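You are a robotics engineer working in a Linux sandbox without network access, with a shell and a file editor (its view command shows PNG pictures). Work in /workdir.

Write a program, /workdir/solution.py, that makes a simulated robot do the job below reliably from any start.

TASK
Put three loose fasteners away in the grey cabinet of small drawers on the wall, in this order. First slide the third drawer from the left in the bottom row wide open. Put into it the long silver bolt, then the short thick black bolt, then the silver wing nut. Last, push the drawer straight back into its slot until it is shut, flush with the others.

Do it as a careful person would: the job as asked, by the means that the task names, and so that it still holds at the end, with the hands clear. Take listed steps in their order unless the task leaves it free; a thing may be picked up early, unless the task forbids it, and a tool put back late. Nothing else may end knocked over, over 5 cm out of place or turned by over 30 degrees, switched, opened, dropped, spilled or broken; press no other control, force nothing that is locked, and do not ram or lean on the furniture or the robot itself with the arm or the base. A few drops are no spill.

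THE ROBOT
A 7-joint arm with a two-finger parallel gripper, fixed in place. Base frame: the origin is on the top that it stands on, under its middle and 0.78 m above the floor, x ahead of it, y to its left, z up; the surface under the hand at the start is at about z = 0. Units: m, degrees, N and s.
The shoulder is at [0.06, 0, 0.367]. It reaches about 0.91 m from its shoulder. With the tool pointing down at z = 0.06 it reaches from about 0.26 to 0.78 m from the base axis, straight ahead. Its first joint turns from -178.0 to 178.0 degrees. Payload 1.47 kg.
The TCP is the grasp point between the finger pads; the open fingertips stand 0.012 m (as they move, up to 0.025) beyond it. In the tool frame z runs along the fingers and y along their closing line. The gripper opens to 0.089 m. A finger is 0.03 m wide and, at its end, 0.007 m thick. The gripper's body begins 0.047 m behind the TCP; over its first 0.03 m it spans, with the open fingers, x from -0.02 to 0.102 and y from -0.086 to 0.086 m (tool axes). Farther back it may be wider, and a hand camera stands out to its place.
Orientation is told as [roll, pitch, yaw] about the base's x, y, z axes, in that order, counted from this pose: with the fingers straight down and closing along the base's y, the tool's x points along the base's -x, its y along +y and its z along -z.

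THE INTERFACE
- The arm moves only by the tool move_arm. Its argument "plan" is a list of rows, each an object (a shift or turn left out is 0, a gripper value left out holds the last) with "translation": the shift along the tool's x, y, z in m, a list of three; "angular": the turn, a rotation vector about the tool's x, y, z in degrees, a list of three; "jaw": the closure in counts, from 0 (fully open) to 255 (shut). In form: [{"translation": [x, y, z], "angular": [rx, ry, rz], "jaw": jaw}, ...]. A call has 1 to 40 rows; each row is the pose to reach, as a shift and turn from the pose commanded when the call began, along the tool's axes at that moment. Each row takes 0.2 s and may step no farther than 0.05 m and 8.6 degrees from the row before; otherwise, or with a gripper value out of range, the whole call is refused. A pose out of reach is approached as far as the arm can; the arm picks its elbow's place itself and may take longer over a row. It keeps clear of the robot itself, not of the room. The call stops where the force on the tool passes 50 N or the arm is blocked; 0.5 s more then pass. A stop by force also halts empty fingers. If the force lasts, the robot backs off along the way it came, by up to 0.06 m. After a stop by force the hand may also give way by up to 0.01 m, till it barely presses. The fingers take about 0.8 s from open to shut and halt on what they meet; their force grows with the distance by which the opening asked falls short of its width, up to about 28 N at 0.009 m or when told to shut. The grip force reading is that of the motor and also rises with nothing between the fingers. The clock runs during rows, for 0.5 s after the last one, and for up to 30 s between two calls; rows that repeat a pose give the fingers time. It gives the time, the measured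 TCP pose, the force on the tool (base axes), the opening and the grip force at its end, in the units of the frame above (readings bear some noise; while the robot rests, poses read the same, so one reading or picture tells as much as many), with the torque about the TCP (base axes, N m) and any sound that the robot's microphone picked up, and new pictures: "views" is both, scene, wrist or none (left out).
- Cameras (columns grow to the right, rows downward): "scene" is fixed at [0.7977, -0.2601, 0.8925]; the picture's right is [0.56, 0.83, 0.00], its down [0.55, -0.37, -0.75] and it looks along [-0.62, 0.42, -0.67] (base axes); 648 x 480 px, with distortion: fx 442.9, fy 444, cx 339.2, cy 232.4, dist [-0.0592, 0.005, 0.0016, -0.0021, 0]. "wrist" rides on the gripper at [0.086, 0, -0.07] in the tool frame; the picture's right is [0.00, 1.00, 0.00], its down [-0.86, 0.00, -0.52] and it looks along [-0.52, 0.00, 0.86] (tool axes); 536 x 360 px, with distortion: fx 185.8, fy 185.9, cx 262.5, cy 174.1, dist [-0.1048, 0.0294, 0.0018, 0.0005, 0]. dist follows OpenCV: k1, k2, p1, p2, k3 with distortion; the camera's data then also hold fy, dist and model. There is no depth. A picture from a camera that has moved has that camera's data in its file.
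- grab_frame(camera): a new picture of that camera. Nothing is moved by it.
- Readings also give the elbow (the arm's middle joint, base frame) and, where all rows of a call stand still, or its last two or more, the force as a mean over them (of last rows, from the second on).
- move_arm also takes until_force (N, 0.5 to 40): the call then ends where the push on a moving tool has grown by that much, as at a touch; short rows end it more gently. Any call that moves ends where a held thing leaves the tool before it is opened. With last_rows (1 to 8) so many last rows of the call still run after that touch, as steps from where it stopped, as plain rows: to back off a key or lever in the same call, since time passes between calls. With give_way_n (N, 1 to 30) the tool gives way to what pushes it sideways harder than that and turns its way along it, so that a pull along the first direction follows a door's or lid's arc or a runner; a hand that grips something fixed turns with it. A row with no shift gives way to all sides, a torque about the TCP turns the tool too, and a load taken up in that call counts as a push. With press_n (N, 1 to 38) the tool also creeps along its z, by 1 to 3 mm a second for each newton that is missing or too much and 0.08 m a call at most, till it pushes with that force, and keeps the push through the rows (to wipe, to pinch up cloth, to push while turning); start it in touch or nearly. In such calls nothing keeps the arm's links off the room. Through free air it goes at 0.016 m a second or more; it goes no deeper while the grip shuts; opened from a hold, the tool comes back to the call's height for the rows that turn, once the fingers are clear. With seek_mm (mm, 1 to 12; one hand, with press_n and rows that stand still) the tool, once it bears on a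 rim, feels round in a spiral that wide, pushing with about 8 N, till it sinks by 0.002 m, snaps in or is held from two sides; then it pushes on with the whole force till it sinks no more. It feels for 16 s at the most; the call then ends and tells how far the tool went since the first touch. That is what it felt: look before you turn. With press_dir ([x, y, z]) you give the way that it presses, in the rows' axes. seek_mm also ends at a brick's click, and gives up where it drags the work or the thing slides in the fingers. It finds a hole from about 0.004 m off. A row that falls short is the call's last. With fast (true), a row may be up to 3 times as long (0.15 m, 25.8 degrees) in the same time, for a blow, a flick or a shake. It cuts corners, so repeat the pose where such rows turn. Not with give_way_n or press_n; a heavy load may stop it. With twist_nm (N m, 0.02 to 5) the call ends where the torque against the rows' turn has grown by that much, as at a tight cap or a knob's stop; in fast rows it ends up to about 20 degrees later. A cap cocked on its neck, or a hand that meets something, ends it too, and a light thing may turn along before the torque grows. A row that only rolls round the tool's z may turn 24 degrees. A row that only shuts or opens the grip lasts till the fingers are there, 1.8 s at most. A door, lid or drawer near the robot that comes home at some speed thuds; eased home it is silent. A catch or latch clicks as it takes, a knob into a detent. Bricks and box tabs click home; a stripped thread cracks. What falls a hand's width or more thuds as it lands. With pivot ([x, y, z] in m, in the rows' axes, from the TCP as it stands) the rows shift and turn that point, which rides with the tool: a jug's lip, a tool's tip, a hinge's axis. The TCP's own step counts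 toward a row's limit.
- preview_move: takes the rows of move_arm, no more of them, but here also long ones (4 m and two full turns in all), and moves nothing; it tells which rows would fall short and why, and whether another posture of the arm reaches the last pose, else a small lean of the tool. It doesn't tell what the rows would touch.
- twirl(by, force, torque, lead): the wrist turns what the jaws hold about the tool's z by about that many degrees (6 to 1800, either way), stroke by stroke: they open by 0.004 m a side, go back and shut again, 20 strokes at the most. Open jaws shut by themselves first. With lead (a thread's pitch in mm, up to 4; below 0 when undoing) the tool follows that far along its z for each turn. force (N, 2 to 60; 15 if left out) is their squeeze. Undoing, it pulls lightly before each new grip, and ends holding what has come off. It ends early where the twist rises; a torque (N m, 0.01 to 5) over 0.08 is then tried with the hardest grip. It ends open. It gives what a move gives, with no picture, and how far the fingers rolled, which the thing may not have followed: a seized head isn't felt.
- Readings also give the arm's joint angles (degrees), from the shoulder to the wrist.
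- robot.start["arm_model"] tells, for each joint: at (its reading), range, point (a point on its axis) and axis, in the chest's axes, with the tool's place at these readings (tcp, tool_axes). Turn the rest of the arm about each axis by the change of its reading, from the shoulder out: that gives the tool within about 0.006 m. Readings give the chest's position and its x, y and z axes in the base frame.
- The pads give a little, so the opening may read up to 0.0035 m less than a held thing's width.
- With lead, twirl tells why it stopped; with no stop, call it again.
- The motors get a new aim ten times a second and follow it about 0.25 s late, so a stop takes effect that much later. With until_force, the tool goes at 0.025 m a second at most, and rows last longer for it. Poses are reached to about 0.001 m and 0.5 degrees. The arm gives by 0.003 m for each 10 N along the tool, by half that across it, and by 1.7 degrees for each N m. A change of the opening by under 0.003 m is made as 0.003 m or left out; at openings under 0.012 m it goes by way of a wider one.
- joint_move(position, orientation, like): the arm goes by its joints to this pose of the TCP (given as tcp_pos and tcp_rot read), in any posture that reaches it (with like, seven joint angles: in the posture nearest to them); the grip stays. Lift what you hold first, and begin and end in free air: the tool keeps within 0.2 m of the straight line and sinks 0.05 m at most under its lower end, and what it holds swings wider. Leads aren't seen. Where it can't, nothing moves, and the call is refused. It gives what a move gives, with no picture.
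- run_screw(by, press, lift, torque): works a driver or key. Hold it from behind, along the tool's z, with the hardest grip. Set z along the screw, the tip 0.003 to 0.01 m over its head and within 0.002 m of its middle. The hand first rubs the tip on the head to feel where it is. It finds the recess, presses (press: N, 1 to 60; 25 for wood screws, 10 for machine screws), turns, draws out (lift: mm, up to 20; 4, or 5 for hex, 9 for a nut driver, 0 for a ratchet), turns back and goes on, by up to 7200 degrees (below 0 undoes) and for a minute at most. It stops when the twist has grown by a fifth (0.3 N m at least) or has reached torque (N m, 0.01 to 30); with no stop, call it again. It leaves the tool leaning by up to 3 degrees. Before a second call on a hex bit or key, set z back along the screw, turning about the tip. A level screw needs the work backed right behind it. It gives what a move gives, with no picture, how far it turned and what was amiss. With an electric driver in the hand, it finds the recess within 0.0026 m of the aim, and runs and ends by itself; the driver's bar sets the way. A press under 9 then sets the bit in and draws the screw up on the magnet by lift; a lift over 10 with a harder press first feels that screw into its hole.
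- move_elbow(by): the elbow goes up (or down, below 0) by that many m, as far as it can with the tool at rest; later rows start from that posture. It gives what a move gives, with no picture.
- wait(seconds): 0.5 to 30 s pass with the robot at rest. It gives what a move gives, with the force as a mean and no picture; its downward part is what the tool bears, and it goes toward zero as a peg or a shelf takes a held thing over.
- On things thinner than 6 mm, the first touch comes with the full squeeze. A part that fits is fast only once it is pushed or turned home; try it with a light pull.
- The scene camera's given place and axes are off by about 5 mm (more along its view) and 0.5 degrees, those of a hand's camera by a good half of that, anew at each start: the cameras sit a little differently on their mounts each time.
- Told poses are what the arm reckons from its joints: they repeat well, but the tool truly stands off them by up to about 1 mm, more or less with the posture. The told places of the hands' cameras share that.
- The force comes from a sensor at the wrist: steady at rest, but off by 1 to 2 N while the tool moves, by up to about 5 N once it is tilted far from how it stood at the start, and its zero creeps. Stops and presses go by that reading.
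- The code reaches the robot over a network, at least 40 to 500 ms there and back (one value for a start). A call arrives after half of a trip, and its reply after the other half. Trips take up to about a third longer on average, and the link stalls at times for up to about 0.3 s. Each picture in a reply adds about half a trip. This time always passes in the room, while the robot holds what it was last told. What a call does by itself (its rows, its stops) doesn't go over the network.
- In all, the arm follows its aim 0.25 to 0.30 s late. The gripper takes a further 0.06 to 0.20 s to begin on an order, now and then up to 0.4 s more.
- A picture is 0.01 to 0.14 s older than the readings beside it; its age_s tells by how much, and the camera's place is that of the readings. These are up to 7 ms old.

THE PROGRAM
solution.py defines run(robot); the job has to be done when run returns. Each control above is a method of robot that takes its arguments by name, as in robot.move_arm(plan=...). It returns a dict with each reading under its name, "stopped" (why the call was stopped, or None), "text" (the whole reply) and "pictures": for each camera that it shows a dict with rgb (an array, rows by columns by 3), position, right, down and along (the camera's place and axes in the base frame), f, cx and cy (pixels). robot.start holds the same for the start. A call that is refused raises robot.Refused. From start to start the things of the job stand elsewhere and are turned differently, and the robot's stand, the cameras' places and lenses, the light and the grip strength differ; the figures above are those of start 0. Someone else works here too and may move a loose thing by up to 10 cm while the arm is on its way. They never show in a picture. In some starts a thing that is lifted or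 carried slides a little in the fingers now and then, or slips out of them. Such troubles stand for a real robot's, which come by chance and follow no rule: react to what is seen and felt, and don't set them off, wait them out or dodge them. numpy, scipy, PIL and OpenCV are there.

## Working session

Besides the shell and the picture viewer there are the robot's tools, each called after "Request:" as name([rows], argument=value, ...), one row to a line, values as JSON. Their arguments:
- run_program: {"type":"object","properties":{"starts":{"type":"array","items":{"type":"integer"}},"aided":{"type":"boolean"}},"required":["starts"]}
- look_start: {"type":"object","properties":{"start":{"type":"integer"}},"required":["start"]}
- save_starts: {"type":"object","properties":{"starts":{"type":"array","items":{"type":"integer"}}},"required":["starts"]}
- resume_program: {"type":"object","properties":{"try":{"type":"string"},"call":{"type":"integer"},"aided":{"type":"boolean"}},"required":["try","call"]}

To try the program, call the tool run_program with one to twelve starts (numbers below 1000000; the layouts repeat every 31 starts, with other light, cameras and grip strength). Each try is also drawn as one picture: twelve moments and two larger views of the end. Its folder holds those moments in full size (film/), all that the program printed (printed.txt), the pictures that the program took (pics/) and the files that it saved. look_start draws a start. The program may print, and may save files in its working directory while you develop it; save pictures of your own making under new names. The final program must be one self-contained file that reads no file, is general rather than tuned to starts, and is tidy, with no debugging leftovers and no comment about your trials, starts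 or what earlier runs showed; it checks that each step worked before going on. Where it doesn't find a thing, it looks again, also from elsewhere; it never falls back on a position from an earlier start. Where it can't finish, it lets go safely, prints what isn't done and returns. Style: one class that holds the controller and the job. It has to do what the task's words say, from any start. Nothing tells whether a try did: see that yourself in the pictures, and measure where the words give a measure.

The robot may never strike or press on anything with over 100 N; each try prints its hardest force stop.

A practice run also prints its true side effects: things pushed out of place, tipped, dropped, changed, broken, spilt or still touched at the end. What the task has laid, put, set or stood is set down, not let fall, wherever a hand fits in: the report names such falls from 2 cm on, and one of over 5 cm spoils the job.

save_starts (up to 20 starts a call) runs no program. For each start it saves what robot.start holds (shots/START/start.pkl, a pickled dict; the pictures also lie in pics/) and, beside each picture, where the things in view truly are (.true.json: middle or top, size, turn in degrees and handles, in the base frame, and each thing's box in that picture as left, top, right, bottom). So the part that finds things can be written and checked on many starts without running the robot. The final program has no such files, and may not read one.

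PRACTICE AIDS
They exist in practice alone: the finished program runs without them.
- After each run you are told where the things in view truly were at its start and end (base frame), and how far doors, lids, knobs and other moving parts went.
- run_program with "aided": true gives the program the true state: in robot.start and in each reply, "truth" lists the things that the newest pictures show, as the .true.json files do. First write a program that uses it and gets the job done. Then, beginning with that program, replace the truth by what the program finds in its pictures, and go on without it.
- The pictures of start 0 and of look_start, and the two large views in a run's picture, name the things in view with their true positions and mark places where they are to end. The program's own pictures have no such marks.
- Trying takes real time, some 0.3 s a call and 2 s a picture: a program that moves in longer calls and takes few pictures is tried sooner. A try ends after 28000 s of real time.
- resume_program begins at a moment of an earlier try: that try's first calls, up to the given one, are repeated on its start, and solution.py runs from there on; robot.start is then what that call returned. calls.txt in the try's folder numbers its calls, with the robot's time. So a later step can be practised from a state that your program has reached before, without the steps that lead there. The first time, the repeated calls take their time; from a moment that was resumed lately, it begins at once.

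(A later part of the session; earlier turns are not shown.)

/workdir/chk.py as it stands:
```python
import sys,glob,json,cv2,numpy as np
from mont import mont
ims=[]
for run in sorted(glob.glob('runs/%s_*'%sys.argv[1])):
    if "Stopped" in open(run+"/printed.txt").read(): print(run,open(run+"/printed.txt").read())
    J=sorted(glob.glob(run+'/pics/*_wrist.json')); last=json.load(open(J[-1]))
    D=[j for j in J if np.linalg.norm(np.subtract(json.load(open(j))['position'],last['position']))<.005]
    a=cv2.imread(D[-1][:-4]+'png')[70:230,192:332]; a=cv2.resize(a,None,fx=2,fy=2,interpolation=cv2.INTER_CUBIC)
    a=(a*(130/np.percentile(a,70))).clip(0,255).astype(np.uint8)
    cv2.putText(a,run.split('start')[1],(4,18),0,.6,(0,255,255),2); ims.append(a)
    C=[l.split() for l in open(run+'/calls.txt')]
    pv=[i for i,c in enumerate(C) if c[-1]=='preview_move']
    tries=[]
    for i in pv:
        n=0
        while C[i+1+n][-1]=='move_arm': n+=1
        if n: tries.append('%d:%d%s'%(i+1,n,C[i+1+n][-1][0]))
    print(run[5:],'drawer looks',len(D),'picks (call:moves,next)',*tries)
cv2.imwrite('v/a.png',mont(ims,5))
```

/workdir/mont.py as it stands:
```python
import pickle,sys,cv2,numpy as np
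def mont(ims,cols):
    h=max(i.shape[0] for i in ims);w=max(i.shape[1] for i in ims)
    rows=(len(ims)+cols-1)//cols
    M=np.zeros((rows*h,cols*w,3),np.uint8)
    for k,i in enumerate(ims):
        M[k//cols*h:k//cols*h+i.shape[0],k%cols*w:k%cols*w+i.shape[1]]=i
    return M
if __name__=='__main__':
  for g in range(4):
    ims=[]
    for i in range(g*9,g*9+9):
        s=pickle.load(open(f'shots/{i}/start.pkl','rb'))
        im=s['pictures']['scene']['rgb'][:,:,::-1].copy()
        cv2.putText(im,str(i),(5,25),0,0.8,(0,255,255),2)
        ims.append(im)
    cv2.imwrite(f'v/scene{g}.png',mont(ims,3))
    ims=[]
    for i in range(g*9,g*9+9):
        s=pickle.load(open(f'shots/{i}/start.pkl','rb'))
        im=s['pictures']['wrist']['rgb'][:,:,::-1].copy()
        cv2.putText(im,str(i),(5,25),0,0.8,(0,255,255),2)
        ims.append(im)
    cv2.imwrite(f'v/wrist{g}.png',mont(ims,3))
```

Request:
run_program(starts=[220,235,241,242,237,238,239,243,244,246,247,223])

```text
start 220: the program ran to its end; ended at 308 s after 118 calls; force stops 0; side effects: none; picture: runs/038_start220/film.png
truly, at the start (base frame, m): bottom third small parts cabinet drawer middle [0.269, 0.601, 0.249], slid to 0.0 (shut 0.0, open 0.125); bolt middle [0.224, -0.07, 0.009], turned -152.0 degrees; bottom third small parts cabinet drawer inside top [0.269, 0.602, 0.232], turned 0.0 degrees; black bolt middle [0.481, 0.02, 0.008], turned 134.0 degrees; wing nut middle [0.633, 0.066, 0.01], turned 7.0 degrees
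truly, at the end (base frame, m): bottom third small parts cabinet drawer middle [0.269, 0.601, 0.249], slid to 0.0 (shut 0.0, open 0.125); bottom third small parts cabinet drawer inside top [0.269, 0.602, 0.232], turned 0.0 degrees; black bolt middle [0.269, 0.564, 0.24], turned 90.0 degrees; wing nut middle [0.268, 0.594, 0.245], turned -90.0 degrees; second third small parts cabinet drawer middle [0.269, 0.601, 0.395], slid to 0.0 (shut 0.0, open 0.125); third third small parts cabinet drawer middle [0.269, 0.601, 0.322], slid to 0.0 (shut 0.0, open 0.125); bath lid middle [0.41, 0.492, 0.196], turned 0.0 degrees; second second small parts cabinet drawer middle [0.171, 0.601, 0.395], slid to 0.0 (shut 0.0, open 0.125); second right small parts cabinet drawer middle [0.366, 0.601, 0.395], slid to 0.0 (shut 0.0, open 0.125); third second small parts cabinet drawer middle [0.171, 0.601, 0.322], slid to 0.0 (shut 0.0, open 0.125); third right small parts cabinet drawer middle [0.366, 0.601, 0.322], slid to 0.0 (shut 0.0, open 0.125); top third small parts cabinet drawer middle [0.269, 0.601, 0.468], slid to 0.0 (shut 0.0, open 0.125); top second small parts cabinet drawer middle [0.171, 0.601, 0.468], slid to 0.0 (shut 0.0, open 0.125); top right small parts cabinet drawer middle [0.366, 0.601, 0.468], slid to 0.0 (shut 0.0, open 0.125); bottom second small parts cabinet drawer middle [0.171, 0.601, 0.249], slid to 0.0 (shut 0.0, open 0.125); bottom right small parts cabinet drawer middle [0.366, 0.601, 0.249], slid to 0.0 (shut 0.0, open 0.125)
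truly, parts that move: bottom third small parts cabinet drawer slides from 0 (shut) to 125 (open) mm: 0 at the start, 0 to 124.8 on the way, 0 at the end; top third small parts cabinet drawer slides from 0 (shut) to 125 (open) mm: 0 at the start, 0 to 0 on the way, 0 at the end; second right small parts cabinet drawer slides from 0 (shut) to 125 (open) mm: 0 at the start, 0 to 0 on the way, 0 at the end; second third small parts cabinet drawer slides from 0 (shut) to 125 (open) mm: 0 at the start, 0 to 0 on the way, 0 at the end; top second small parts cabinet drawer slides from 0 (shut) to 125 (open) mm: 0 at the start, 0 to 0 on the way, 0 at the end; third right small parts cabinet drawer slides from 0 (shut) to 125 (open) mm: 0 at the start, 0 to 0 on the way, 0 at the end; second second small parts cabinet drawer slides from 0 (shut) to 125 (open) mm: 0 at the start, 0 to 0 on the way, 0 at the end; third third small parts cabinet drawer slides from 0 (shut) to 125 (open) mm: 0 at the start, 0 to 0 on the way, 0 at the end

start 235: the program ran to its end; ended at 212 s after 97 calls; force stops 0; side effects: none; picture: runs/038_start235/film.png
truly, at the start (base frame, m): bottom third small parts cabinet drawer middle [0.615, 0.165, 0.249], slid to 0.0 (shut 0.0, open 0.125); bolt middle [0.021, -0.197, 0.009], turned 148.0 degrees; bottom third small parts cabinet drawer inside top [0.616, 0.166, 0.232], turned -45.0 degrees; black bolt middle [0.266, -0.418, 0.008], turned 8.0 degrees; wing nut middle [0.328, -0.418, 0.01], turned 118.0 degrees
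truly, at the end (base frame, m): bottom third small parts cabinet drawer middle [0.615, 0.165, 0.249], slid to 0.0 (shut 0.0, open 0.125); bottom third small parts cabinet drawer inside top [0.616, 0.166, 0.232], turned -45.0 degrees; black bolt middle [0.585, 0.143, 0.24], turned 44.0 degrees; second third small parts cabinet drawer middle [0.615, 0.165, 0.395], slid to 0.0 (shut 0.0, open 0.125); third third small parts cabinet drawer middle [0.615, 0.165, 0.322], slid to 0.0 (shut 0.0, open 0.125); bath lid middle [0.638, -0.012, 0.196], turned -45.0 degrees; second right small parts cabinet drawer middle [0.683, 0.096, 0.395], slid to 0.0 (shut 0.0, open 0.125); third right small parts cabinet drawer middle [0.683, 0.096, 0.322], slid to 0.0 (shut 0.0, open 0.125); second second small parts cabinet drawer middle [0.546, 0.233, 0.395], slid to 0.0 (shut 0.0, open 0.125); third second small parts cabinet drawer middle [0.546, 0.233, 0.322], slid to 0.0 (shut 0.0, open 0.125); top third small parts cabinet drawer middle [0.615, 0.165, 0.468], slid to 0.0 (shut 0.0, open 0.125); top right small parts cabinet drawer middle [0.683, 0.096, 0.468], slid to 0.0 (shut 0.0, open 0.125); top second small parts cabinet drawer middle [0.546, 0.233, 0.468], slid to 0.0 (shut 0.0, open 0.125); bottom right small parts cabinet drawer middle [0.683, 0.096, 0.249], slid to 0.0 (shut 0.0, open 0.125); bottom second small parts cabinet drawer middle [0.546, 0.233, 0.249], slid to 0.0 (shut 0.0, open 0.125); second left small parts cabinet drawer middle [0.477, 0.302, 0.395], slid to 0.0 (shut 0.0, open 0.125)
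truly, parts that move: bottom third small parts cabinet drawer slides from 0 (shut) to 125 (open) mm: 0 at the start, 0 to 124.8 on the way, 0 at the end; top second small parts cabinet drawer slides from 0 (shut) to 125 (open) mm: 0 at the start, 0 to 0 on the way, 0 at the end; top third small parts cabinet drawer slides from 0 (shut) to 125 (open) mm: 0 at the start, 0 to 0 on the way, 0 at the end; top left small parts cabinet drawer slides from 0 (shut) to 125 (open) mm: 0 at the start, 0 to 0 on the way, 0 at the end; top right small parts cabinet drawer slides from 0 (shut) to 125 (open) mm: 0 at the start, 0 to 0 on the way, 0 at the end; second second small parts cabinet drawer slides from 0 (shut) to 125 (open) mm: 0 at the start, 0 to 0 on the way, 0 at the end; second third small parts cabinet drawer slides from 0 (shut) to 125 (open) mm: 0 at the start, 0 to 0 on the way, 0 at the end; second left small parts cabinet drawer slides from 0 (shut) to 125 (open) mm: 0 at the start, 0 to 0 on the way, 0 at the end

start 241: the program ran to its end; ended at 234 s after 99 calls; force stops 0; side effects: none; picture: runs/038_start241/film.png
truly, at the start (base frame, m): bottom third small parts cabinet drawer middle [0.601, -0.369, 0.249], slid to 0.0 (shut 0.0, open 0.125); bolt middle [0.033, -0.204, 0.009], turned 59.0 degrees; bottom third small parts cabinet drawer inside top [0.602, -0.369, 0.232], turned -90.0 degrees; black bolt middle [0.064, -0.315, 0.008], turned -4.0 degrees; wing nut middle [0.014, -0.443, 0.01], turned -35.0 degrees
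truly, at the end (base frame, m): bottom third small parts cabinet drawer middle [0.601, -0.369, 0.249], slid to 0.0 (shut 0.0, open 0.125); bolt middle [0.618, -0.368, 0.24], turned -1.0 degrees; bottom third small parts cabinet drawer inside top [0.602, -0.369, 0.232], turned -90.0 degrees; black bolt middle [0.565, -0.368, 0.24], turned 0.0 degrees; wing nut middle [0.601, -0.392, 0.237], turned 37.0 degrees; second third small parts cabinet drawer middle [0.601, -0.369, 0.395], slid to 0.0 (shut 0.0, open 0.125); third third small parts cabinet drawer middle [0.601, -0.369, 0.322], slid to 0.0 (shut 0.0, open 0.125); bath lid middle [0.492, -0.51, 0.196], turned -90.0 degrees; second right small parts cabinet drawer middle [0.601, -0.466, 0.395], slid to 0.0 (shut 0.0, open 0.125); second second small parts cabinet drawer middle [0.601, -0.272, 0.395], slid to 0.0 (shut 0.0, open 0.125); third right small parts cabinet drawer middle [0.601, -0.466, 0.322], slid to 0.0 (shut 0.0, open 0.125); third second small parts cabinet drawer middle [0.601, -0.272, 0.322], slid to 0.0 (shut 0.0, open 0.125); top third small parts cabinet drawer middle [0.601, -0.369, 0.468], slid to 0.0 (shut 0.0, open 0.125); top right small parts cabinet drawer middle [0.601, -0.466, 0.468], slid to 0.0 (shut 0.0, open 0.125); top second small parts cabinet drawer middle [0.601, -0.272, 0.468], slid to 0.0 (shut 0.0, open 0.125); bottom right small parts cabinet drawer middle [0.601, -0.466, 0.249], slid to 0.0 (shut 0.0, open 0.125)
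truly, parts that move: bottom third small parts cabinet drawer slides from 0 (shut) to 125 (open) mm: 0 at the start, 0 to 124.7 on the way, 0 at the end; top left small parts cabinet drawer slides from 0 (shut) to 125 (open) mm: 0 at the start, 0 to 0 on the way, 0 at the end; top second small parts cabinet drawer slides from 0 (shut) to 125 (open) mm: 0 at the start, 0 to 0 on the way, 0 at the end; top third small parts cabinet drawer slides from 0 (shut) to 125 (open) mm: 0 at the start, 0 to 0 on the way, 0 at the end; second left small parts cabinet drawer slides from 0 (shut) to 125 (open) mm: 0 at the start, 0 to 0 on the way, 0 at the end; second second small parts cabinet drawer slides from 0 (shut) to 125 (open) mm: 0 at the start, 0 to 0 on the way, 0 at the end; second third small parts cabinet drawer slides from 0 (shut) to 125 (open) mm: 0 at the start, 0 to 0 on the way, 0 at the end; third left small parts cabinet drawer slides from 0 (shut) to 125 (open) mm: 0 at the start, 0 to 0 on the way, 0 at the end

start 242: the program ran to its end; ended at 242 s after 112 calls; force stops 0; side effects: none; picture: runs/038_start242/film.png
truly, at the start (base frame, m): bottom third small parts cabinet drawer middle [0.615, 0.165, 0.249], slid to 0.0 (shut 0.0, open 0.125); bolt middle [0.218, -0.246, 0.009], turned 140.0 degrees; bottom third small parts cabinet drawer inside top [0.616, 0.166, 0.232], turned -45.0 degrees; black bolt middle [0.172, -0.163, 0.008], turned -144.0 degrees; wing nut middle [0.324, -0.437, 0.01], turned -46.0 degrees; top third small parts cabinet drawer middle [0.615, 0.165, 0.468], slid to 0.0 (shut 0.0, open 0.125); second right small parts cabinet drawer middle [0.683, 0.096, 0.395], slid to 0.0 (shut 0.0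, open 0.125); second third small parts cabinet drawer middle [0.615, 0.165, 0.395], slid to 0.0 (shut 0.0, open 0.125); bath lid middle [0.638, -0.012, 0.196], turned -45.0 degrees; top second small parts cabinet drawer middle [0.546, 0.233, 0.468], slid to 0.0 (shut 0.0, open 0.125); third right small parts cabinet drawer middle [0.683, 0.096, 0.322], slid to 0.0 (shut 0.0, open 0.125); third third small parts cabinet drawer middle [0.615, 0.165, 0.322], slid to 0.0 (shut 0.0, open 0.125); second second small parts cabinet drawer middle [0.546, 0.233, 0.395], slid to 0.0 (shut 0.0, open 0.125)
truly, at the end (base frame, m): bottom third small parts cabinet drawer middle [0.615, 0.165, 0.249], slid to 0.0 (shut 0.0, open 0.125); bottom third small parts cabinet drawer inside top [0.616, 0.166, 0.232], turned -45.0 degrees; black bolt middle [0.595, 0.154, 0.24], turned -138.0 degrees; second third small parts cabinet drawer middle [0.615, 0.165, 0.395], slid to 0.0 (shut 0.0, open 0.125); third third small parts cabinet drawer middle [0.615, 0.165, 0.322], slid to 0.0 (shut 0.0, open 0.125); bath lid middle [0.638, -0.012, 0.196], turned -45.0 degrees; second second small parts cabinet drawer middle [0.546, 0.233, 0.395], slid to 0.0 (shut 0.0, open 0.125); second right small parts cabinet drawer middle [0.683, 0.096, 0.395], slid to 0.0 (shut 0.0, open 0.125); third second small parts cabinet drawer middle [0.546, 0.233, 0.322], slid to 0.0 (shut 0.0, open 0.125); third right small parts cabinet drawer middle [0.683, 0.096, 0.322], slid to 0.0 (shut 0.0, open 0.125); top third small parts cabinet drawer middle [0.615, 0.165, 0.468], slid to 0.0 (shut 0.0, open 0.125); top second small parts cabinet drawer middle [0.546, 0.233, 0.468], slid to 0.0 (shut 0.0, open 0.125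); top right small parts cabinet drawer middle [0.683, 0.096, 0.468], slid to 0.0 (shut 0.0, open 0.125); bottom second small parts cabinet drawer middle [0.546, 0.233, 0.249], slid to 0.0 (shut 0.0, open 0.125); bottom right small parts cabinet drawer middle [0.683, 0.096, 0.249], slid to 0.0 (shut 0.0, open 0.125); second left small parts cabinet drawer middle [0.477, 0.302, 0.395], slid to 0.0 (shut 0.0, open 0.125)
truly, parts that move: bottom third small parts cabinet drawer slides from 0 (shut) to 125 (open) mm: 0 at the start, 0 to 124.8 on the way, 0 at the end; top third small parts cabinet drawer slides from 0 (shut) to 125 (open) mm: 0 at the start, 0 to 0 on the way, 0 at the end; second right small parts cabinet drawer slides from 0 (shut) to 125 (open) mm: 0 at the start, 0 to 0 on the way, 0 at the end; second third small parts cabinet drawer slides from 0 (shut) to 125 (open) mm: 0 at the start, 0 to 0 on the way, 0 at the end; top second small parts cabinet drawer slides from 0 (shut) to 125 (open) mm: 0 at the start, 0 to 0 on the way, 0 at the end; third right small parts cabinet drawer slides from 0 (shut) to 125 (open) mm: 0 at the start, 0 to 0 on the way, 0 at the end; third third small parts cabinet drawer slides from 0 (shut) to 125 (open) mm: 0 at the start, 0 to 0 on the way, 0 at the end; second second small parts cabinet drawer slides from 0 (shut) to 125 (open) mm: 0 at the start, 0 to 0 on the way, 0 at the end

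start 237: the program ran to its end; ended at 248 s after 97 calls; force stops 0; side effects: none; picture: runs/038_start237/film.png
truly, at the start (base frame, m): bottom third small parts cabinet drawer middle [0.368, 0.601, 0.249], slid to 0.0 (shut 0.0, open 0.125); bolt middle [0.391, 0.039, 0.009], turned -7.0 degrees; black bolt middle [0.484, -0.06, 0.008], turned 164.0 degrees; wing nut middle [0.751, -0.011, 0.01], turned -24.0 degrees; top third small parts cabinet drawer middle [0.368, 0.601, 0.468], slid to 0.0 (shut 0.0, open 0.125); top second small parts cabinet drawer middle [0.271, 0.601, 0.468], slid to 0.0 (shut 0.0, open 0.125); second third small parts cabinet drawer middle [0.368, 0.601, 0.395], slid to 0.0 (shut 0.0, open 0.125); top right small parts cabinet drawer middle [0.465, 0.601, 0.468], slid to 0.0 (shut 0.0, open 0.125); second second small parts cabinet drawer middle [0.271, 0.601, 0.395], slid to 0.0 (shut 0.0, open 0.125); top left small parts cabinet drawer middle [0.174, 0.601, 0.468], slid to 0.0 (shut 0.0, open 0.125); second right small parts cabinet drawer middle [0.465, 0.601, 0.395], slid to 0.0 (shut 0.0, open 0.125); third third small parts cabinet drawer middle [0.368, 0.601, 0.322], slid to 0.0 (shut 0.0, open 0.125); second left small parts cabinet drawer middle [0.174, 0.601, 0.395], slid to 0.0 (shut 0.0, open 0.125); third second small parts cabinet drawer middle [0.271, 0.601, 0.322], slid to 0.0 (shut 0.0, open 0.125); third right small parts cabinet drawer middle [0.465, 0.601, 0.322], slid to 0.0 (shut 0.0, open 0.125); drill lever middle [0.045, 0.336, 0.263], turned to -0.0 degrees (shut 0.0, open 72.0)
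truly, at the end (base frame, m): bottom third small parts cabinet drawer middle [0.368, 0.601, 0.249], slid to 0.0 (shut 0.0, open 0.125); black bolt middle [0.368, 0.571, 0.24], turned 87.0 degrees; second third small parts cabinet drawer middle [0.368, 0.601, 0.395], slid to 0.0 (shut 0.0, open 0.125); third third small parts cabinet drawer middle [0.368, 0.601, 0.322], slid to 0.0 (shut 0.0, open 0.125); bath lid middle [0.51, 0.492, 0.196], turned 0.0 degrees; second second small parts cabinet drawer middle [0.271, 0.601, 0.395], slid to 0.0 (shut 0.0, open 0.125); second right small parts cabinet drawer middle [0.465, 0.601, 0.395], slid to 0.0 (shut 0.0, open 0.125); third second small parts cabinet drawer middle [0.271, 0.601, 0.322], slid to 0.0 (shut 0.0, open 0.125); third right small parts cabinet drawer middle [0.465, 0.601, 0.322], slid to 0.0 (shut 0.0, open 0.125); top third small parts cabinet drawer middle [0.368, 0.601, 0.468], slid to 0.0 (shut 0.0, open 0.125); top second small parts cabinet drawer middle [0.271, 0.601, 0.468], slid to 0.0 (shut 0.0, open 0.125); top right small parts cabinet drawer middle [0.465, 0.601, 0.468], slid to 0.0 (shut 0.0, open 0.125); bottom second small parts cabinet drawer middle [0.271, 0.601, 0.249], slid to 0.0 (shut 0.0, open 0.125); bottom right small parts cabinet drawer middle [0.465, 0.601, 0.249], slid to 0.0 (shut 0.0, open 0.125); second left small parts cabinet drawer middle [0.174, 0.601, 0.395], slid to 0.0 (shut 0.0, open 0.125); third left small parts cabinet drawer middle [0.174, 0.601, 0.322], slid to 0.0 (shut 0.0, open 0.125)
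truly, parts that move: bottom third small parts cabinet drawer slides from 0 (shut) to 125 (open) mm: 0 at the start, 0 to 124.8 on the way, 0 at the end; top third small parts cabinet drawer slides from 0 (shut) to 125 (open) mm: 0 at the start, 0 to 0 on the way, 0 at the end; top second small parts cabinet drawer slides from 0 (shut) to 125 (open) mm: 0 at the start, 0 to 0 on the way, 0 at the end; second third small parts cabinet drawer slides from 0 (shut) to 125 (open) mm: 0 at the start, 0 to 0 on the way, 0 at the end; top right small parts cabinet drawer slides from 0 (shut) to 125 (open) mm: 0 at the start, 0 to 0 on the way, 0 at the end; second second small parts cabinet drawer slides from 0 (shut) to 125 (open) mm: 0 at the start, 0 to 0 on the way, 0 at the end; top left small parts cabinet drawer slides from 0 (shut) to 125 (open) mm: 0 at the start, 0 to 0 on the way, 0 at the end; second right small parts cabinet drawer slides from 0 (shut) to 125 (open) mm: 0 at the start, 0 to 0 on the way, 0 at the end

start 238: the program ran to its end; ended at 300 s after 137 calls; force stops 0; side effects: none; picture: runs/038_start238/film.png
truly, at the start (base frame, m): bottom third small parts cabinet drawer middle [0.721, 0.129, 0.249], slid to 0.0 (shut 0.0, open 0.125); bolt middle [0.487, -0.322, 0.009], turned 146.0 degrees; black bolt middle [0.516, -0.504, 0.008], turned -89.0 degrees; wing nut middle [0.585, -0.442, 0.01], turned 1.0 degrees; top left small parts cabinet drawer middle [0.584, 0.266, 0.468], slid to 0.0 (shut 0.0, open 0.125); top second small parts cabinet drawer middle [0.652, 0.198, 0.468], slid to 0.0 (shut 0.0, open 0.125); second left small parts cabinet drawer middle [0.584, 0.266, 0.395], slid to 0.0 (shut 0.0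, open 0.125); drill lever middle [0.305, 0.17, 0.263], turned to -0.0 degrees (shut 0.0, open 72.0); second second small parts cabinet drawer middle [0.652, 0.198, 0.395], slid to 0.0 (shut 0.0, open 0.125); top third small parts cabinet drawer middle [0.721, 0.129, 0.468], slid to 0.0 (shut 0.0, open 0.125); third left small parts cabinet drawer middle [0.584, 0.266, 0.322], slid to 0.0 (shut 0.0, open 0.125); second third small parts cabinet drawer middle [0.721, 0.129, 0.395], slid to 0.0 (shut 0.0, open 0.125); third second small parts cabinet drawer middle [0.652, 0.198, 0.322], slid to 0.0 (shut 0.0, open 0.125); top right small parts cabinet drawer middle [0.789, 0.061, 0.468], slid to 0.0 (shut 0.0, open 0.125); third third small parts cabinet drawer middle [0.721, 0.129, 0.322], slid to 0.0 (shut 0.0, open 0.125); drill switch middle [0.275, 0.204, 0.192], turned to 0.0 degrees (shut 0.0, open 24.0)
truly, at the end (base frame, m): bottom third small parts cabinet drawer middle [0.721, 0.129, 0.249], slid to 0.0 (shut 0.0, open 0.125); bottom third small parts cabinet drawer inside top [0.722, 0.13, 0.232], turned -45.0 degrees; black bolt middle [0.694, 0.105, 0.24], turned -136.0 degrees; second third small parts cabinet drawer middle [0.721, 0.129, 0.395], slid to 0.0 (shut 0.0, open 0.125); third third small parts cabinet drawer middle [0.721, 0.129, 0.322], slid to 0.0 (shut 0.0, open 0.125); bath lid middle [0.744, -0.048, 0.196], turned -45.0 degrees; second second small parts cabinet drawer middle [0.652, 0.198, 0.395], slid to 0.0 (shut 0.0, open 0.125); second right small parts cabinet drawer middle [0.789, 0.061, 0.395], slid to 0.0 (shut 0.0, open 0.125); third second small parts cabinet drawer middle [0.652, 0.198, 0.322], slid to 0.0 (shut 0.0,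 open 0.125); third right small parts cabinet drawer middle [0.789, 0.061, 0.322], slid to 0.0 (shut 0.0, open 0.125); top third small parts cabinet drawer middle [0.721, 0.129, 0.468], slid to 0.0 (shut 0.0, open 0.125); top second small parts cabinet drawer middle [0.652, 0.198, 0.468], slid to 0.0 (shut 0.0, open 0.125); top right small parts cabinet drawer middle [0.789, 0.061, 0.468], slid to 0.0 (shut 0.0, open 0.125); bottom second small parts cabinet drawer middle [0.652, 0.198, 0.249], slid to 0.0 (shut 0.0, open 0.125); bottom right small parts cabinet drawer middle [0.789, 0.061, 0.249], slid to 0.0 (shut 0.0, open 0.125); second left small parts cabinet drawer middle [0.584, 0.266, 0.395], slid to 0.0 (shut 0.0, open 0.125)
truly, parts that move: bottom third small parts cabinet drawer slides from 0 (shut) to 125 (open) mm: 0 at the start, 0 to 124.8 on the way, 0 at the end; top left small parts cabinet drawer slides from 0 (shut) to 125 (open) mm: 0 at the start, 0 to 0 on the way, 0 at the end; top second small parts cabinet drawer slides from 0 (shut) to 125 (open) mm: 0 at the start, 0 to 0 on the way, 0 at the end; second left small parts cabinet drawer slides from 0 (shut) to 125 (open) mm: 0 at the start, 0 to 0 on the way, 0 at the end; drill lever turns from 0 (shut) to 72 (open) degrees: -0 at the start, -0 to -0 on the way, -0 at the end; second second small parts cabinet drawer slides from 0 (shut) to 125 (open) mm: 0 at the start, 0 to 0 on the way, 0 at the end; top third small parts cabinet drawer slides from 0 (shut) to 125 (open) mm: 0 at the start, 0 to 0 on the way, 0 at the end; third left small parts cabinet drawer slides from 0 (shut) to 125 (open) mm: 0 at the start, 0 to 0 on the way, 0 at the end

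start 239: the program ran to its end; ended at 240 s after 112 calls; force stops 0; side effects: none; picture: runs/038_start239/film.png
truly, at the start (base frame, m): bottom third small parts cabinet drawer middle [0.519, 0.551, 0.249], slid to 0.0 (shut 0.0, open 0.125); bolt middle [0.38, -0.017, 0.009], turned -53.0 degrees; bottom third small parts cabinet drawer inside top [0.519, 0.552, 0.232], turned 0.0 degrees; black bolt middle [0.421, -0.082, 0.008], turned -176.0 degrees; wing nut middle [0.753, -0.005, 0.01], turned 132.0 degrees
truly, at the end (base frame, m): bottom third small parts cabinet drawer middle [0.519, 0.551, 0.249], slid to 0.0 (shut 0.0, open 0.125); black bolt middle [0.518, 0.509, 0.24], turned 88.0 degrees; wing nut middle [0.522, 0.538, 0.243], turned 85.0 degrees; second third small parts cabinet drawer middle [0.519, 0.551, 0.395], slid to 0.0 (shut 0.0, open 0.125); third third small parts cabinet drawer middle [0.519, 0.551, 0.322], slid to 0.0 (shut 0.0, open 0.125); bath lid middle [0.66, 0.442, 0.196], turned 0.0 degrees; second right small parts cabinet drawer middle [0.616, 0.551, 0.395], slid to 0.0 (shut 0.0, open 0.125); second second small parts cabinet drawer middle [0.421, 0.551, 0.395], slid to 0.0 (shut 0.0, open 0.125); third right small parts cabinet drawer middle [0.616, 0.551, 0.322], slid to 0.0 (shut 0.0, open 0.125); third second small parts cabinet drawer middle [0.421, 0.551, 0.322], slid to 0.0 (shut 0.0, open 0.125); top third small parts cabinet drawer middle [0.519, 0.551, 0.468], slid to 0.0 (shut 0.0, open 0.125); top right small parts cabinet drawer middle [0.616, 0.551, 0.468], slid to 0.0 (shut 0.0, open 0.125); top second small parts cabinet drawer middle [0.421, 0.551, 0.468], slid to 0.0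 (shut 0.0, open 0.125); bottom right small parts cabinet drawer middle [0.616, 0.551, 0.249], slid to 0.0 (shut 0.0, open 0.125); bottom second small parts cabinet drawer middle [0.421, 0.551, 0.249], slid to 0.0 (shut 0.0, open 0.125); second left small parts cabinet drawer middle [0.324, 0.551, 0.395], slid to 0.0 (shut 0.0, open 0.125)
truly, parts that move: bottom third small parts cabinet drawer slides from 0 (shut) to 125 (open) mm: 0 at the start, 0 to 124.8 on the way, 0 at the end; top left small parts cabinet drawer slides from 0 (shut) to 125 (open) mm: 0 at the start, 0 to 0 on the way, 0 at the end; top second small parts cabinet drawer slides from 0 (shut) to 125 (open) mm: 0 at the start, 0 to 0 on the way, 0 at the end; second left small parts cabinet drawer slides from 0 (shut) to 125 (open) mm: 0 at the start, 0 to 0 on the way, 0 at the end; top third small parts cabinet drawer slides from 0 (shut) to 125 (open) mm: 0 at the start, 0 to 0 on the way, 0 at the end; second second small parts cabinet drawer slides from 0 (shut) to 125 (open) mm: 0 at the start, 0 to 0 on the way, 0 at the end; second third small parts cabinet drawer slides from 0 (shut) to 125 (open) mm: 0 at the start, 0 to 0 on the way, 0 at the end; third left small parts cabinet drawer slides from 0 (shut) to 125 (open) mm: 0 at the start, 0 to 0 on the way, 0 at the end

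start 243: the program ran to its end; ended at 245 s after 97 calls; force stops 0; side effects: none; picture: runs/038_start243/film.png
truly, at the start (base frame, m): bottom third small parts cabinet drawer middle [0.685, 0.094, 0.249], slid to 0.0 (shut 0.0, open 0.125); bolt middle [0.282, -0.264, 0.009], turned -19.0 degrees; bottom third small parts cabinet drawer inside top [0.687, 0.095, 0.232], turned -45.0 degrees; black bolt middle [0.493, -0.374, 0.008], turned -151.0 degrees; wing nut middle [0.529, -0.482, 0.01], turned -94.0 degrees
truly, at the end (base frame, m): bottom third small parts cabinet drawer middle [0.685, 0.094, 0.249], slid to 0.0 (shut 0.0, open 0.125); bottom third small parts cabinet drawer inside top [0.687, 0.095, 0.232], turned -45.0 degrees; black bolt middle [0.662, 0.068, 0.24], turned -134.0 degrees; second third small parts cabinet drawer middle [0.685, 0.094, 0.395], slid to 0.0 (shut 0.0, open 0.125); third third small parts cabinet drawer middle [0.685, 0.094, 0.322], slid to 0.0 (shut 0.0, open 0.125); bath lid middle [0.709, -0.083, 0.196], turned -45.0 degrees; second second small parts cabinet drawer middle [0.617, 0.162, 0.395], slid to 0.0 (shut 0.0, open 0.125); second right small parts cabinet drawer middle [0.754, 0.025, 0.395], slid to 0.0 (shut 0.0, open 0.125); third second small parts cabinet drawer middle [0.617, 0.162, 0.322], slid to 0.0 (shut 0.0, open 0.125); third right small parts cabinet drawer middle [0.754, 0.025, 0.322], slid to 0.0 (shut 0.0, open 0.125); top third small parts cabinet drawer middle [0.685, 0.094, 0.468], slid to 0.0 (shut 0.0, open 0.125); top second small parts cabinet drawer middle [0.617, 0.162, 0.468], slid to 0.0 (shut 0.0, open 0.125); top right small parts cabinet drawer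 middle [0.754, 0.025, 0.468], slid to 0.0 (shut 0.0, open 0.125); bottom second small parts cabinet drawer middle [0.617, 0.162, 0.249], slid to 0.0 (shut 0.0, open 0.125); bottom right small parts cabinet drawer middle [0.754, 0.025, 0.249], slid to 0.0 (shut 0.0, open 0.125); second left small parts cabinet drawer middle [0.548, 0.231, 0.395], slid to 0.0 (shut 0.0, open 0.125)
truly, parts that move: bottom third small parts cabinet drawer slides from 0 (shut) to 125 (open) mm: 0 at the start, 0 to 124.8 on the way, 0 at the end; top second small parts cabinet drawer slides from 0 (shut) to 125 (open) mm: 0 at the start, 0 to 0 on the way, 0 at the end; top third small parts cabinet drawer slides from 0 (shut) to 125 (open) mm: 0 at the start, 0 to 0 on the way, 0 at the end; top left small parts cabinet drawer slides from 0 (shut) to 125 (open) mm: 0 at the start, 0 to 0 on the way, 0 at the end; second second small parts cabinet drawer slides from 0 (shut) to 125 (open) mm: 0 at the start, 0 to 0 on the way, 0 at the end; second third small parts cabinet drawer slides from 0 (shut) to 125 (open) mm: 0 at the start, 0 to 0 on the way, 0 at the end; top right small parts cabinet drawer slides from 0 (shut) to 125 (open) mm: 0 at the start, 0 to 0 on the way, 0 at the end; second left small parts cabinet drawer slides from 0 (shut) to 125 (open) mm: 0 at the start, 0 to 0 on the way, 0 at the end

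start 244: the program ran to its end; ended at 213 s after 100 calls; force stops 0; side effects: none; picture: runs/038_start244/film.png
truly, at the start (base frame, m): bottom third small parts cabinet drawer middle [0.518, 0.551, 0.249], slid to 0.0 (shut 0.0, open 0.125); bolt middle [0.529, 0.069, 0.009], turned -64.0 degrees; black bolt middle [0.595, 0.059, 0.008], turned -89.0 degrees; wing nut middle [0.606, -0.055, 0.01], turned -75.0 degrees; top left small parts cabinet drawer middle [0.324, 0.551, 0.468], slid to 0.0 (shut 0.0, open 0.125); top second small parts cabinet drawer middle [0.421, 0.551, 0.468], slid to 0.0 (shut 0.0, open 0.125); second left small parts cabinet drawer middle [0.324, 0.551, 0.395], slid to 0.0 (shut 0.0, open 0.125); second second small parts cabinet drawer middle [0.421, 0.551, 0.395], slid to 0.0 (shut 0.0, open 0.125); drill lever middle [0.195, 0.286, 0.263], turned to -0.0 degrees (shut 0.0, open 72.0); top third small parts cabinet drawer middle [0.518, 0.551, 0.468], slid to 0.0 (shut 0.0, open 0.125); third left small parts cabinet drawer middle [0.324, 0.551, 0.322], slid to 0.0 (shut 0.0, open 0.125); third second small parts cabinet drawer middle [0.421, 0.551, 0.322], slid to 0.0 (shut 0.0, open 0.125); second third small parts cabinet drawer middle [0.518, 0.551, 0.395], slid to 0.0 (shut 0.0, open 0.125); bottom left small parts cabinet drawer middle [0.324, 0.551, 0.249], slid to 0.0 (shut 0.0, open 0.125); drill switch middle [0.15, 0.289, 0.192], turned to 0.0 degrees (shut 0.0, open 24.0); third third small parts cabinet drawer middle [0.518, 0.551, 0.322], slid to 0.0 (shut 0.0, open 0.125)
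truly, at the end (base frame, m): bottom third small parts cabinet drawer middle [0.518, 0.551, 0.249], slid to 0.0 (shut 0.0, open 0.125); black bolt middle [0.518, 0.514, 0.24], turned -87.0 degrees; wing nut middle [0.537, 0.545, 0.238], turned -114.0 degrees; second third small parts cabinet drawer middle [0.518, 0.551, 0.395], slid to 0.0 (shut 0.0, open 0.125); third third small parts cabinet drawer middle [0.518, 0.551, 0.322], slid to 0.0 (shut 0.0, open 0.125); bath lid middle [0.66, 0.442, 0.196], turned 0.0 degrees; second second small parts cabinet drawer middle [0.421, 0.551, 0.395], slid to 0.0 (shut 0.0, open 0.125); second right small parts cabinet drawer middle [0.615, 0.551, 0.395], slid to 0.0 (shut 0.0, open 0.125); third second small parts cabinet drawer middle [0.421, 0.551, 0.322], slid to 0.0 (shut 0.0, open 0.125); third right small parts cabinet drawer middle [0.615, 0.551, 0.322], slid to 0.0 (shut 0.0, open 0.125); top third small parts cabinet drawer middle [0.518, 0.551, 0.468], slid to 0.0 (shut 0.0, open 0.125); top second small parts cabinet drawer middle [0.421, 0.551, 0.468], slid to 0.0 (shut 0.0, open 0.125); top right small parts cabinet drawer middle [0.615, 0.551, 0.468], slid to 0.0 (shut 0.0, open 0.125); bottom second small parts cabinet drawer middle [0.421, 0.551, 0.249], slid to 0.0 (shut 0.0, open 0.125); bottom right small parts cabinet drawer middle [0.615, 0.551, 0.249], slid to 0.0 (shut 0.0, open 0.125); second left small parts cabinet drawer middle [0.324, 0.551, 0.395], slid to 0.0 (shut 0.0, open 0.125)
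truly, parts that move: bottom third small parts cabinet drawer slides from 0 (shut) to 125 (open) mm: 0 at the start, 0 to 124.8 on the way, 0 at the end; top left small parts cabinet drawer slides from 0 (shut) to 125 (open) mm: 0 at the start, 0 to 0 on the way, 0 at the end; top second small parts cabinet drawer slides from 0 (shut) to 125 (open) mm: 0 at the start, 0 to 0 on the way, 0 at the end; second left small parts cabinet drawer slides from 0 (shut) to 125 (open) mm: 0 at the start, 0 to 0 on the way, 0 at the end; second second small parts cabinet drawer slides from 0 (shut) to 125 (open) mm: 0 at the start, 0 to 0 on the way, 0 at the end; drill lever turns from 0 (shut) to 72 (open) degrees: -0 at the start, -0 to -0 on the way, -0 at the end; top third small parts cabinet drawer slides from 0 (shut) to 125 (open) mm: 0 at the start, 0 to 0 on the way, 0 at the end; third left small parts cabinet drawer slides from 0 (shut) to 125 (open) mm: 0 at the start, 0 to 0 on the way, 0 at the end

start 246: the program ran to its end; ended at 266 s after 113 calls; force stops 0; side effects: none; picture: runs/038_start246/film.png
truly, at the start (base frame, m): bottom third small parts cabinet drawer middle [0.685, 0.165, 0.249], slid to 0.0 (shut 0.0, open 0.125); bolt middle [0.192, -0.275, 0.009], turned 25.0 degrees; bottom third small parts cabinet drawer inside top [0.687, 0.166, 0.232], turned -45.0 degrees; black bolt middle [0.427, -0.401, 0.008], turned 123.0 degrees; wing nut middle [0.337, -0.433, 0.01], turned 73.0 degrees; drill lever middle [0.269, 0.205, 0.263], turned to -0.0 degrees (shut 0.0, open 72.0); top second small parts cabinet drawer middle [0.617, 0.233, 0.468], slid to 0.0 (shut 0.0, open 0.125); top third small parts cabinet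 drawer middle [0.685, 0.165, 0.468], slid to 0.0 (shut 0.0, open 0.125); second second small parts cabinet drawer middle [0.617, 0.233, 0.395], slid to 0.0 (shut 0.0, open 0.125); top left small parts cabinet drawer middle [0.548, 0.302, 0.468], slid to 0.0 (shut 0.0, open 0.125); second third small parts cabinet drawer middle [0.685, 0.165, 0.395], slid to 0.0 (shut 0.0, open 0.125); second left small parts cabinet drawer middle [0.548, 0.302, 0.395], slid to 0.0 (shut 0.0, open 0.125); top right small parts cabinet drawer middle [0.754, 0.096, 0.468], slid to 0.0 (shut 0.0, open 0.125); third second small parts cabinet drawer middle [0.617, 0.233, 0.322], slid to 0.0 (shut 0.0, open 0.125); third third small parts cabinet drawer middle [0.685, 0.165, 0.322], slid to 0.0 (shut 0.0, open 0.125); second right small parts cabinet drawer middle [0.754, 0.096, 0.395], slid to 0.0 (shut 0.0, open 0.125)
truly, at the end (base frame, m): bottom third small parts cabinet drawer middle [0.685, 0.165, 0.249], slid to 0.0 (shut 0.0, open 0.125); bottom third small parts cabinet drawer inside top [0.687, 0.166, 0.232], turned -45.0 degrees; black bolt middle [0.662, 0.14, 0.24], turned 45.0 degrees; wing nut middle [0.678, 0.156, 0.251], turned 46.0 degrees; second third small parts cabinet drawer middle [0.685, 0.165, 0.395], slid to 0.0 (shut 0.0, open 0.125); third third small parts cabinet drawer middle [0.685, 0.165, 0.322], slid to 0.0 (shut 0.0, open 0.125); bath lid middle [0.709, -0.012, 0.196], turned -45.0 degrees; second right small parts cabinet drawer middle [0.754, 0.096, 0.395], slid to 0.0 (shut 0.0, open 0.125); third right small parts cabinet drawer middle [0.754, 0.096, 0.322], slid to 0.0 (shut 0.0, open 0.125); second second small parts cabinet drawer middle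 [0.617, 0.233, 0.395], slid to 0.0 (shut 0.0, open 0.125); third second small parts cabinet drawer middle [0.617, 0.233, 0.322], slid to 0.0 (shut 0.0, open 0.125); top third small parts cabinet drawer middle [0.685, 0.165, 0.468], slid to 0.0 (shut 0.0, open 0.125); top right small parts cabinet drawer middle [0.754, 0.096, 0.468], slid to 0.0 (shut 0.0, open 0.125); top second small parts cabinet drawer middle [0.617, 0.233, 0.468], slid to 0.0 (shut 0.0, open 0.125); bottom right small parts cabinet drawer middle [0.754, 0.096, 0.249], slid to 0.0 (shut 0.0, open 0.125); bottom second small parts cabinet drawer middle [0.617, 0.233, 0.249], slid to 0.0 (shut 0.0, open 0.125)
truly, parts that move: bottom third small parts cabinet drawer slides from 0 (shut) to 125 (open) mm: 0 at the start, 0 to 124.8 on the way, 0 at the end; drill lever turns from 0 (shut) to 72 (open) degrees: -0 at the start, -0 to -0 on the way, -0 at the end; top second small parts cabinet drawer slides from 0 (shut) to 125 (open) mm: 0 at the start, 0 to 0 on the way, 0 at the end; top third small parts cabinet drawer slides from 0 (shut) to 125 (open) mm: 0 at the start, 0 to 0 on the way, 0 at the end; second second small parts cabinet drawer slides from 0 (shut) to 125 (open) mm: 0 at the start, 0 to 0 on the way, 0 at the end; top left small parts cabinet drawer slides from 0 (shut) to 125 (open) mm: 0 at the start, 0 to 0 on the way, 0 at the end; second third small parts cabinet drawer slides from 0 (shut) to 125 (open) mm: 0 at the start, 0 to 0 on the way, 0 at the end; second left small parts cabinet drawer slides from 0 (shut) to 125 (open) mm: 0 at the start, 0 to 0 on the way, 0 at the end

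start 247: the program ran to its end; ended at 222 s after 96 calls; force stops 0; side effects: none; picture: runs/038_start247/film.png
truly, at the start (base frame, m): bottom third small parts cabinet drawer middle [0.468, 0.551, 0.249], slid to 0.0 (shut 0.0, open 0.125); bolt middle [0.288, -0.058, 0.009], turned 111.0 degrees; black bolt middle [0.801, -0.042, 0.008], turned 5.0 degrees; wing nut middle [0.65, -0.044, 0.01], turned 117.0 degrees; top second small parts cabinet drawer middle [0.371, 0.551, 0.468], slid to 0.0 (shut 0.0, open 0.125); top left small parts cabinet drawer middle [0.274, 0.551, 0.468], slid to 0.0 (shut 0.0, open 0.125); top third small parts cabinet drawer middle [0.468, 0.551, 0.468], slid to 0.0 (shut 0.0, open 0.125); drill lever middle [0.145, 0.286, 0.263], turned to -0.0 degrees (shut 0.0, open 72.0); second second small parts cabinet drawer middle [0.371, 0.551, 0.395], slid to 0.0 (shut 0.0, open 0.125); second left small parts cabinet drawer middle [0.274, 0.551, 0.395], slid to 0.0 (shut 0.0, open 0.125); second third small parts cabinet drawer middle [0.468, 0.551, 0.395], slid to 0.0 (shut 0.0, open 0.125); third second small parts cabinet drawer middle [0.371, 0.551, 0.322], slid to 0.0 (shut 0.0, open 0.125); top right small parts cabinet drawer middle [0.566, 0.551, 0.468], slid to 0.0 (shut 0.0, open 0.125); third left small parts cabinet drawer middle [0.274, 0.551, 0.322], slid to 0.0 (shut 0.0, open 0.125); third third small parts cabinet drawer middle [0.468, 0.551, 0.322], slid to 0.0 (shut 0.0, open 0.125); second right small parts cabinet drawer middle [0.566, 0.551, 0.395], slid to 0.0 (shut 0.0, open 0.125)
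truly, at the end (base frame, m): bottom third small parts cabinet drawer middle [0.468, 0.551, 0.249], slid to 0.0 (shut 0.0, open 0.125); bottom third small parts cabinet drawer inside top [0.468, 0.552, 0.232], turned 0.0 degrees; black bolt middle [0.468, 0.52, 0.24], turned -89.0 degrees; second third small parts cabinet drawer middle [0.468, 0.551, 0.395], slid to 0.0 (shut 0.0, open 0.125); third third small parts cabinet drawer middle [0.468, 0.551, 0.322], slid to 0.0 (shut 0.0, open 0.125); bath lid middle [0.61, 0.442, 0.196], turned 0.0 degrees; second second small parts cabinet drawer middle [0.371, 0.551, 0.395], slid to 0.0 (shut 0.0, open 0.125); third second small parts cabinet drawer middle [0.371, 0.551, 0.322], slid to 0.0 (shut 0.0, open 0.125); second right small parts cabinet drawer middle [0.566, 0.551, 0.395], slid to 0.0 (shut 0.0, open 0.125); third right small parts cabinet drawer middle [0.566, 0.551, 0.322], slid to 0.0 (shut 0.0, open 0.125); top third small parts cabinet drawer middle [0.468, 0.551, 0.468], slid to 0.0 (shut 0.0, open 0.125); top second small parts cabinet drawer middle [0.371, 0.551, 0.468], slid to 0.0 (shut 0.0, open 0.125); top right small parts cabinet drawer middle [0.566, 0.551, 0.468], slid to 0.0 (shut 0.0, open 0.125); bottom second small parts cabinet drawer middle [0.371, 0.551, 0.249], slid to 0.0 (shut 0.0, open 0.125); bottom right small parts cabinet drawer middle [0.566, 0.551, 0.249], slid to 0.0 (shut 0.0, open 0.125); second left small parts cabinet drawer middle [0.274, 0.551, 0.395], slid to 0.0 (shut 0.0, open 0.125)
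truly, parts that move: bottom third small parts cabinet drawer slides from 0 (shut) to 125 (open) mm: 0 at the start, 0 to 124.8 on the way, 0 at the end; top second small parts cabinet drawer slides from 0 (shut) to 125 (open) mm: 0 at the start, 0 to 0 on the way, 0 at the end; top left small parts cabinet drawer slides from 0 (shut) to 125 (open) mm: 0 at the start, 0 to 0 on the way, 0 at the end; top third small parts cabinet drawer slides from 0 (shut) to 125 (open) mm: 0 at the start, 0 to 0 on the way, 0 at the end; drill lever turns from 0 (shut) to 72 (open) degrees: -0 at the start, -0 to -0 on the way, -0 at the end; second second small parts cabinet drawer slides from 0 (shut) to 125 (open) mm: 0 at the start, 0 to 0 on the way, 0 at the end; second left small parts cabinet drawer slides from 0 (shut) to 125 (open) mm: 0 at the start, 0 to 0 on the way, 0 at the end; second third small parts cabinet drawer slides from 0 (shut) to 125 (open) mm: 0 at the start, 0 to 0 on the way, 0 at the end

start 223: the program ran to its end; ended at 215 s after 97 calls; force stops 0; side effects: none; picture: runs/038_start223/film.png
truly, at the start (base frame, m): bottom third small parts cabinet drawer middle [-0.058, 0.792, 0.249], slid to 0.0 (shut 0.0, open 0.125); bolt middle [0.526, 0.458, 0.009], turned 63.0 degrees; bottom third small parts cabinet drawer inside top [-0.059, 0.793, 0.232], turned 45.0 degrees; black bolt middle [0.234, 0.353, 0.008], turned 28.0 degrees; wing nut middle [0.505, 0.529, 0.01], turned -102.0 degrees; drill lever middle [-0.099, 0.375, 0.263], turned to -0.0 degrees (shut 0.0, open 72.0); top left small parts cabinet drawer middle [-0.195, 0.654, 0.468], slid to 0.0 (shut 0.0, open 0.125); drill switch middle [-0.134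, 0.346, 0.192], turned to 0.0 degrees (shut 0.0, open 24.0); second left small parts cabinet drawer middle [-0.195, 0.654, 0.395], slid to 0.0 (shut 0.0, open 0.125); top second small parts cabinet drawer middle [-0.127, 0.723, 0.468], slid to 0.0 (shut 0.0, open 0.125); drill quill middle [-0.155, 0.368, 0.168], slid to -0.0 (shut 0.0, open 0.036); third left small parts cabinet drawer middle [-0.195, 0.654, 0.322], slid to 0.0 (shut 0.0, open 0.125); second second small parts cabinet drawer middle [-0.127, 0.723, 0.395], slid to 0.0 (shut 0.0, open 0.125); third second small parts cabinet drawer middle [-0.127, 0.723, 0.322], slid to 0.0 (shut 0.0, open 0.125); drill chuck middle [-0.155, 0.368, 0.117], turned to 0.0 degrees (shut 0.0, open 360.0); top third small parts cabinet drawer middle [-0.058, 0.792, 0.468], slid to 0.0 (shut 0.0, open 0.125)
truly, at the end (base frame, m): bottom third small parts cabinet drawer middle [-0.058, 0.792, 0.249], slid to 0.0 (shut 0.0, open 0.125); bottom third small parts cabinet drawer inside top [-0.059, 0.793, 0.232], turned 45.0 degrees; black bolt middle [-0.03, 0.766, 0.24], turned -43.0 degrees; second third small parts cabinet drawer middle [-0.058, 0.792, 0.395], slid to 0.0 (shut 0.0, open 0.125); third third small parts cabinet drawer middle [-0.058, 0.792, 0.322], slid to 0.0 (shut 0.0, open 0.125); bath lid middle [0.119, 0.815, 0.196], turned 45.0 degrees; second right small parts cabinet drawer middle [0.011, 0.86, 0.395], slid to 0.0 (shut 0.0, open 0.125); second second small parts cabinet drawer middle [-0.127, 0.723, 0.395], slid to 0.0 (shut 0.0, open 0.125); third right small parts cabinet drawer middle [0.011, 0.86, 0.322], slid to 0.0 (shut 0.0, open 0.125); third second small parts cabinet drawer middle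 [-0.127, 0.723, 0.322], slid to 0.0 (shut 0.0, open 0.125); top third small parts cabinet drawer middle [-0.058, 0.792, 0.468], slid to 0.0 (shut 0.0, open 0.125); top right small parts cabinet drawer middle [0.011, 0.86, 0.468], slid to 0.0 (shut 0.0, open 0.125); top second small parts cabinet drawer middle [-0.127, 0.723, 0.468], slid to 0.0 (shut 0.0, open 0.125); bottom right small parts cabinet drawer middle [0.011, 0.86, 0.249], slid to 0.0 (shut 0.0, open 0.125); bottom second small parts cabinet drawer middle [-0.127, 0.723, 0.249], slid to 0.0 (shut 0.0, open 0.125); second left small parts cabinet drawer middle [-0.195, 0.654, 0.395], slid to 0.0 (shut 0.0, open 0.125)
truly, parts that move: bottom third small parts cabinet drawer slides from 0 (shut) to 125 (open) mm: 0 at the start, 0 to 124.8 on the way, 0 at the end; drill lever turns from 0 (shut) to 72 (open) degrees: -0 at the start, -0 to -0 on the way, -0 at the end; top left small parts cabinet drawer slides from 0 (shut) to 125 (open) mm: 0 at the start, 0 to 0 on the way, 0 at the end; drill switch turns from 0 (shut) to 24 (open) degrees: 0 at the start, 0 to 0 on the way, 0 at the end; second left small parts cabinet drawer slides from 0 (shut) to 125 (open) mm: 0 at the start, 0 to 0 on the way, 0 at the end; top second small parts cabinet drawer slides from 0 (shut) to 125 (open) mm: 0 at the start, 0 to 0 on the way, 0 at the end; drill quill slides from 0 (shut) to 36 (open) mm: -0 at the start, -0 to -0 on the way, -0 at the end; third left small parts cabinet drawer slides from 0 (shut) to 125 (open) mm: 0 at the start, 0 to 0 on the way, 0 at the end
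```

```bash
cd /workdir; python3 chk.py 038
```

```text
038_start220 drawer looks 4 picks (call:moves,next) 41:13g 62:13g 83:8j 98:13g
038_start223 drawer looks 4 picks (call:moves,next) 35:13g 56:13g 77:13g
038_start235 drawer looks 4 picks (call:moves,next) 35:13g 56:13g 77:13g
038_start237 drawer looks 4 picks (call:moves,next) 35:13g 56:13g 77:13g
038_start238 drawer looks 4 picks (call:moves,next) 38:8j 51:7j 63:7j 75:13g 96:13g 117:13g
038_start239 drawer looks 4 picks (call:moves,next) 35:8j 48:13g 71:13g 92:13g
038_start241 drawer looks 4 picks (call:moves,next) 37:13g 58:13g 79:13g
038_start242 drawer looks 4 picks (call:moves,next) 37:13g 58:13g 79:8j 92:13g
038_start243 drawer looks 4 picks (call:moves,next) 35:13g 56:13g 77:13g
038_start244 drawer looks 4 picks (call:moves,next) 38:13g 59:13g 80:13g
038_start246 drawer looks 4 picks (call:moves,next) 38:8j 51:13g 72:13g 93:13g
038_start247 drawer looks 4 picks (call:moves,next) 35:13g 56:13g 77:12g
```

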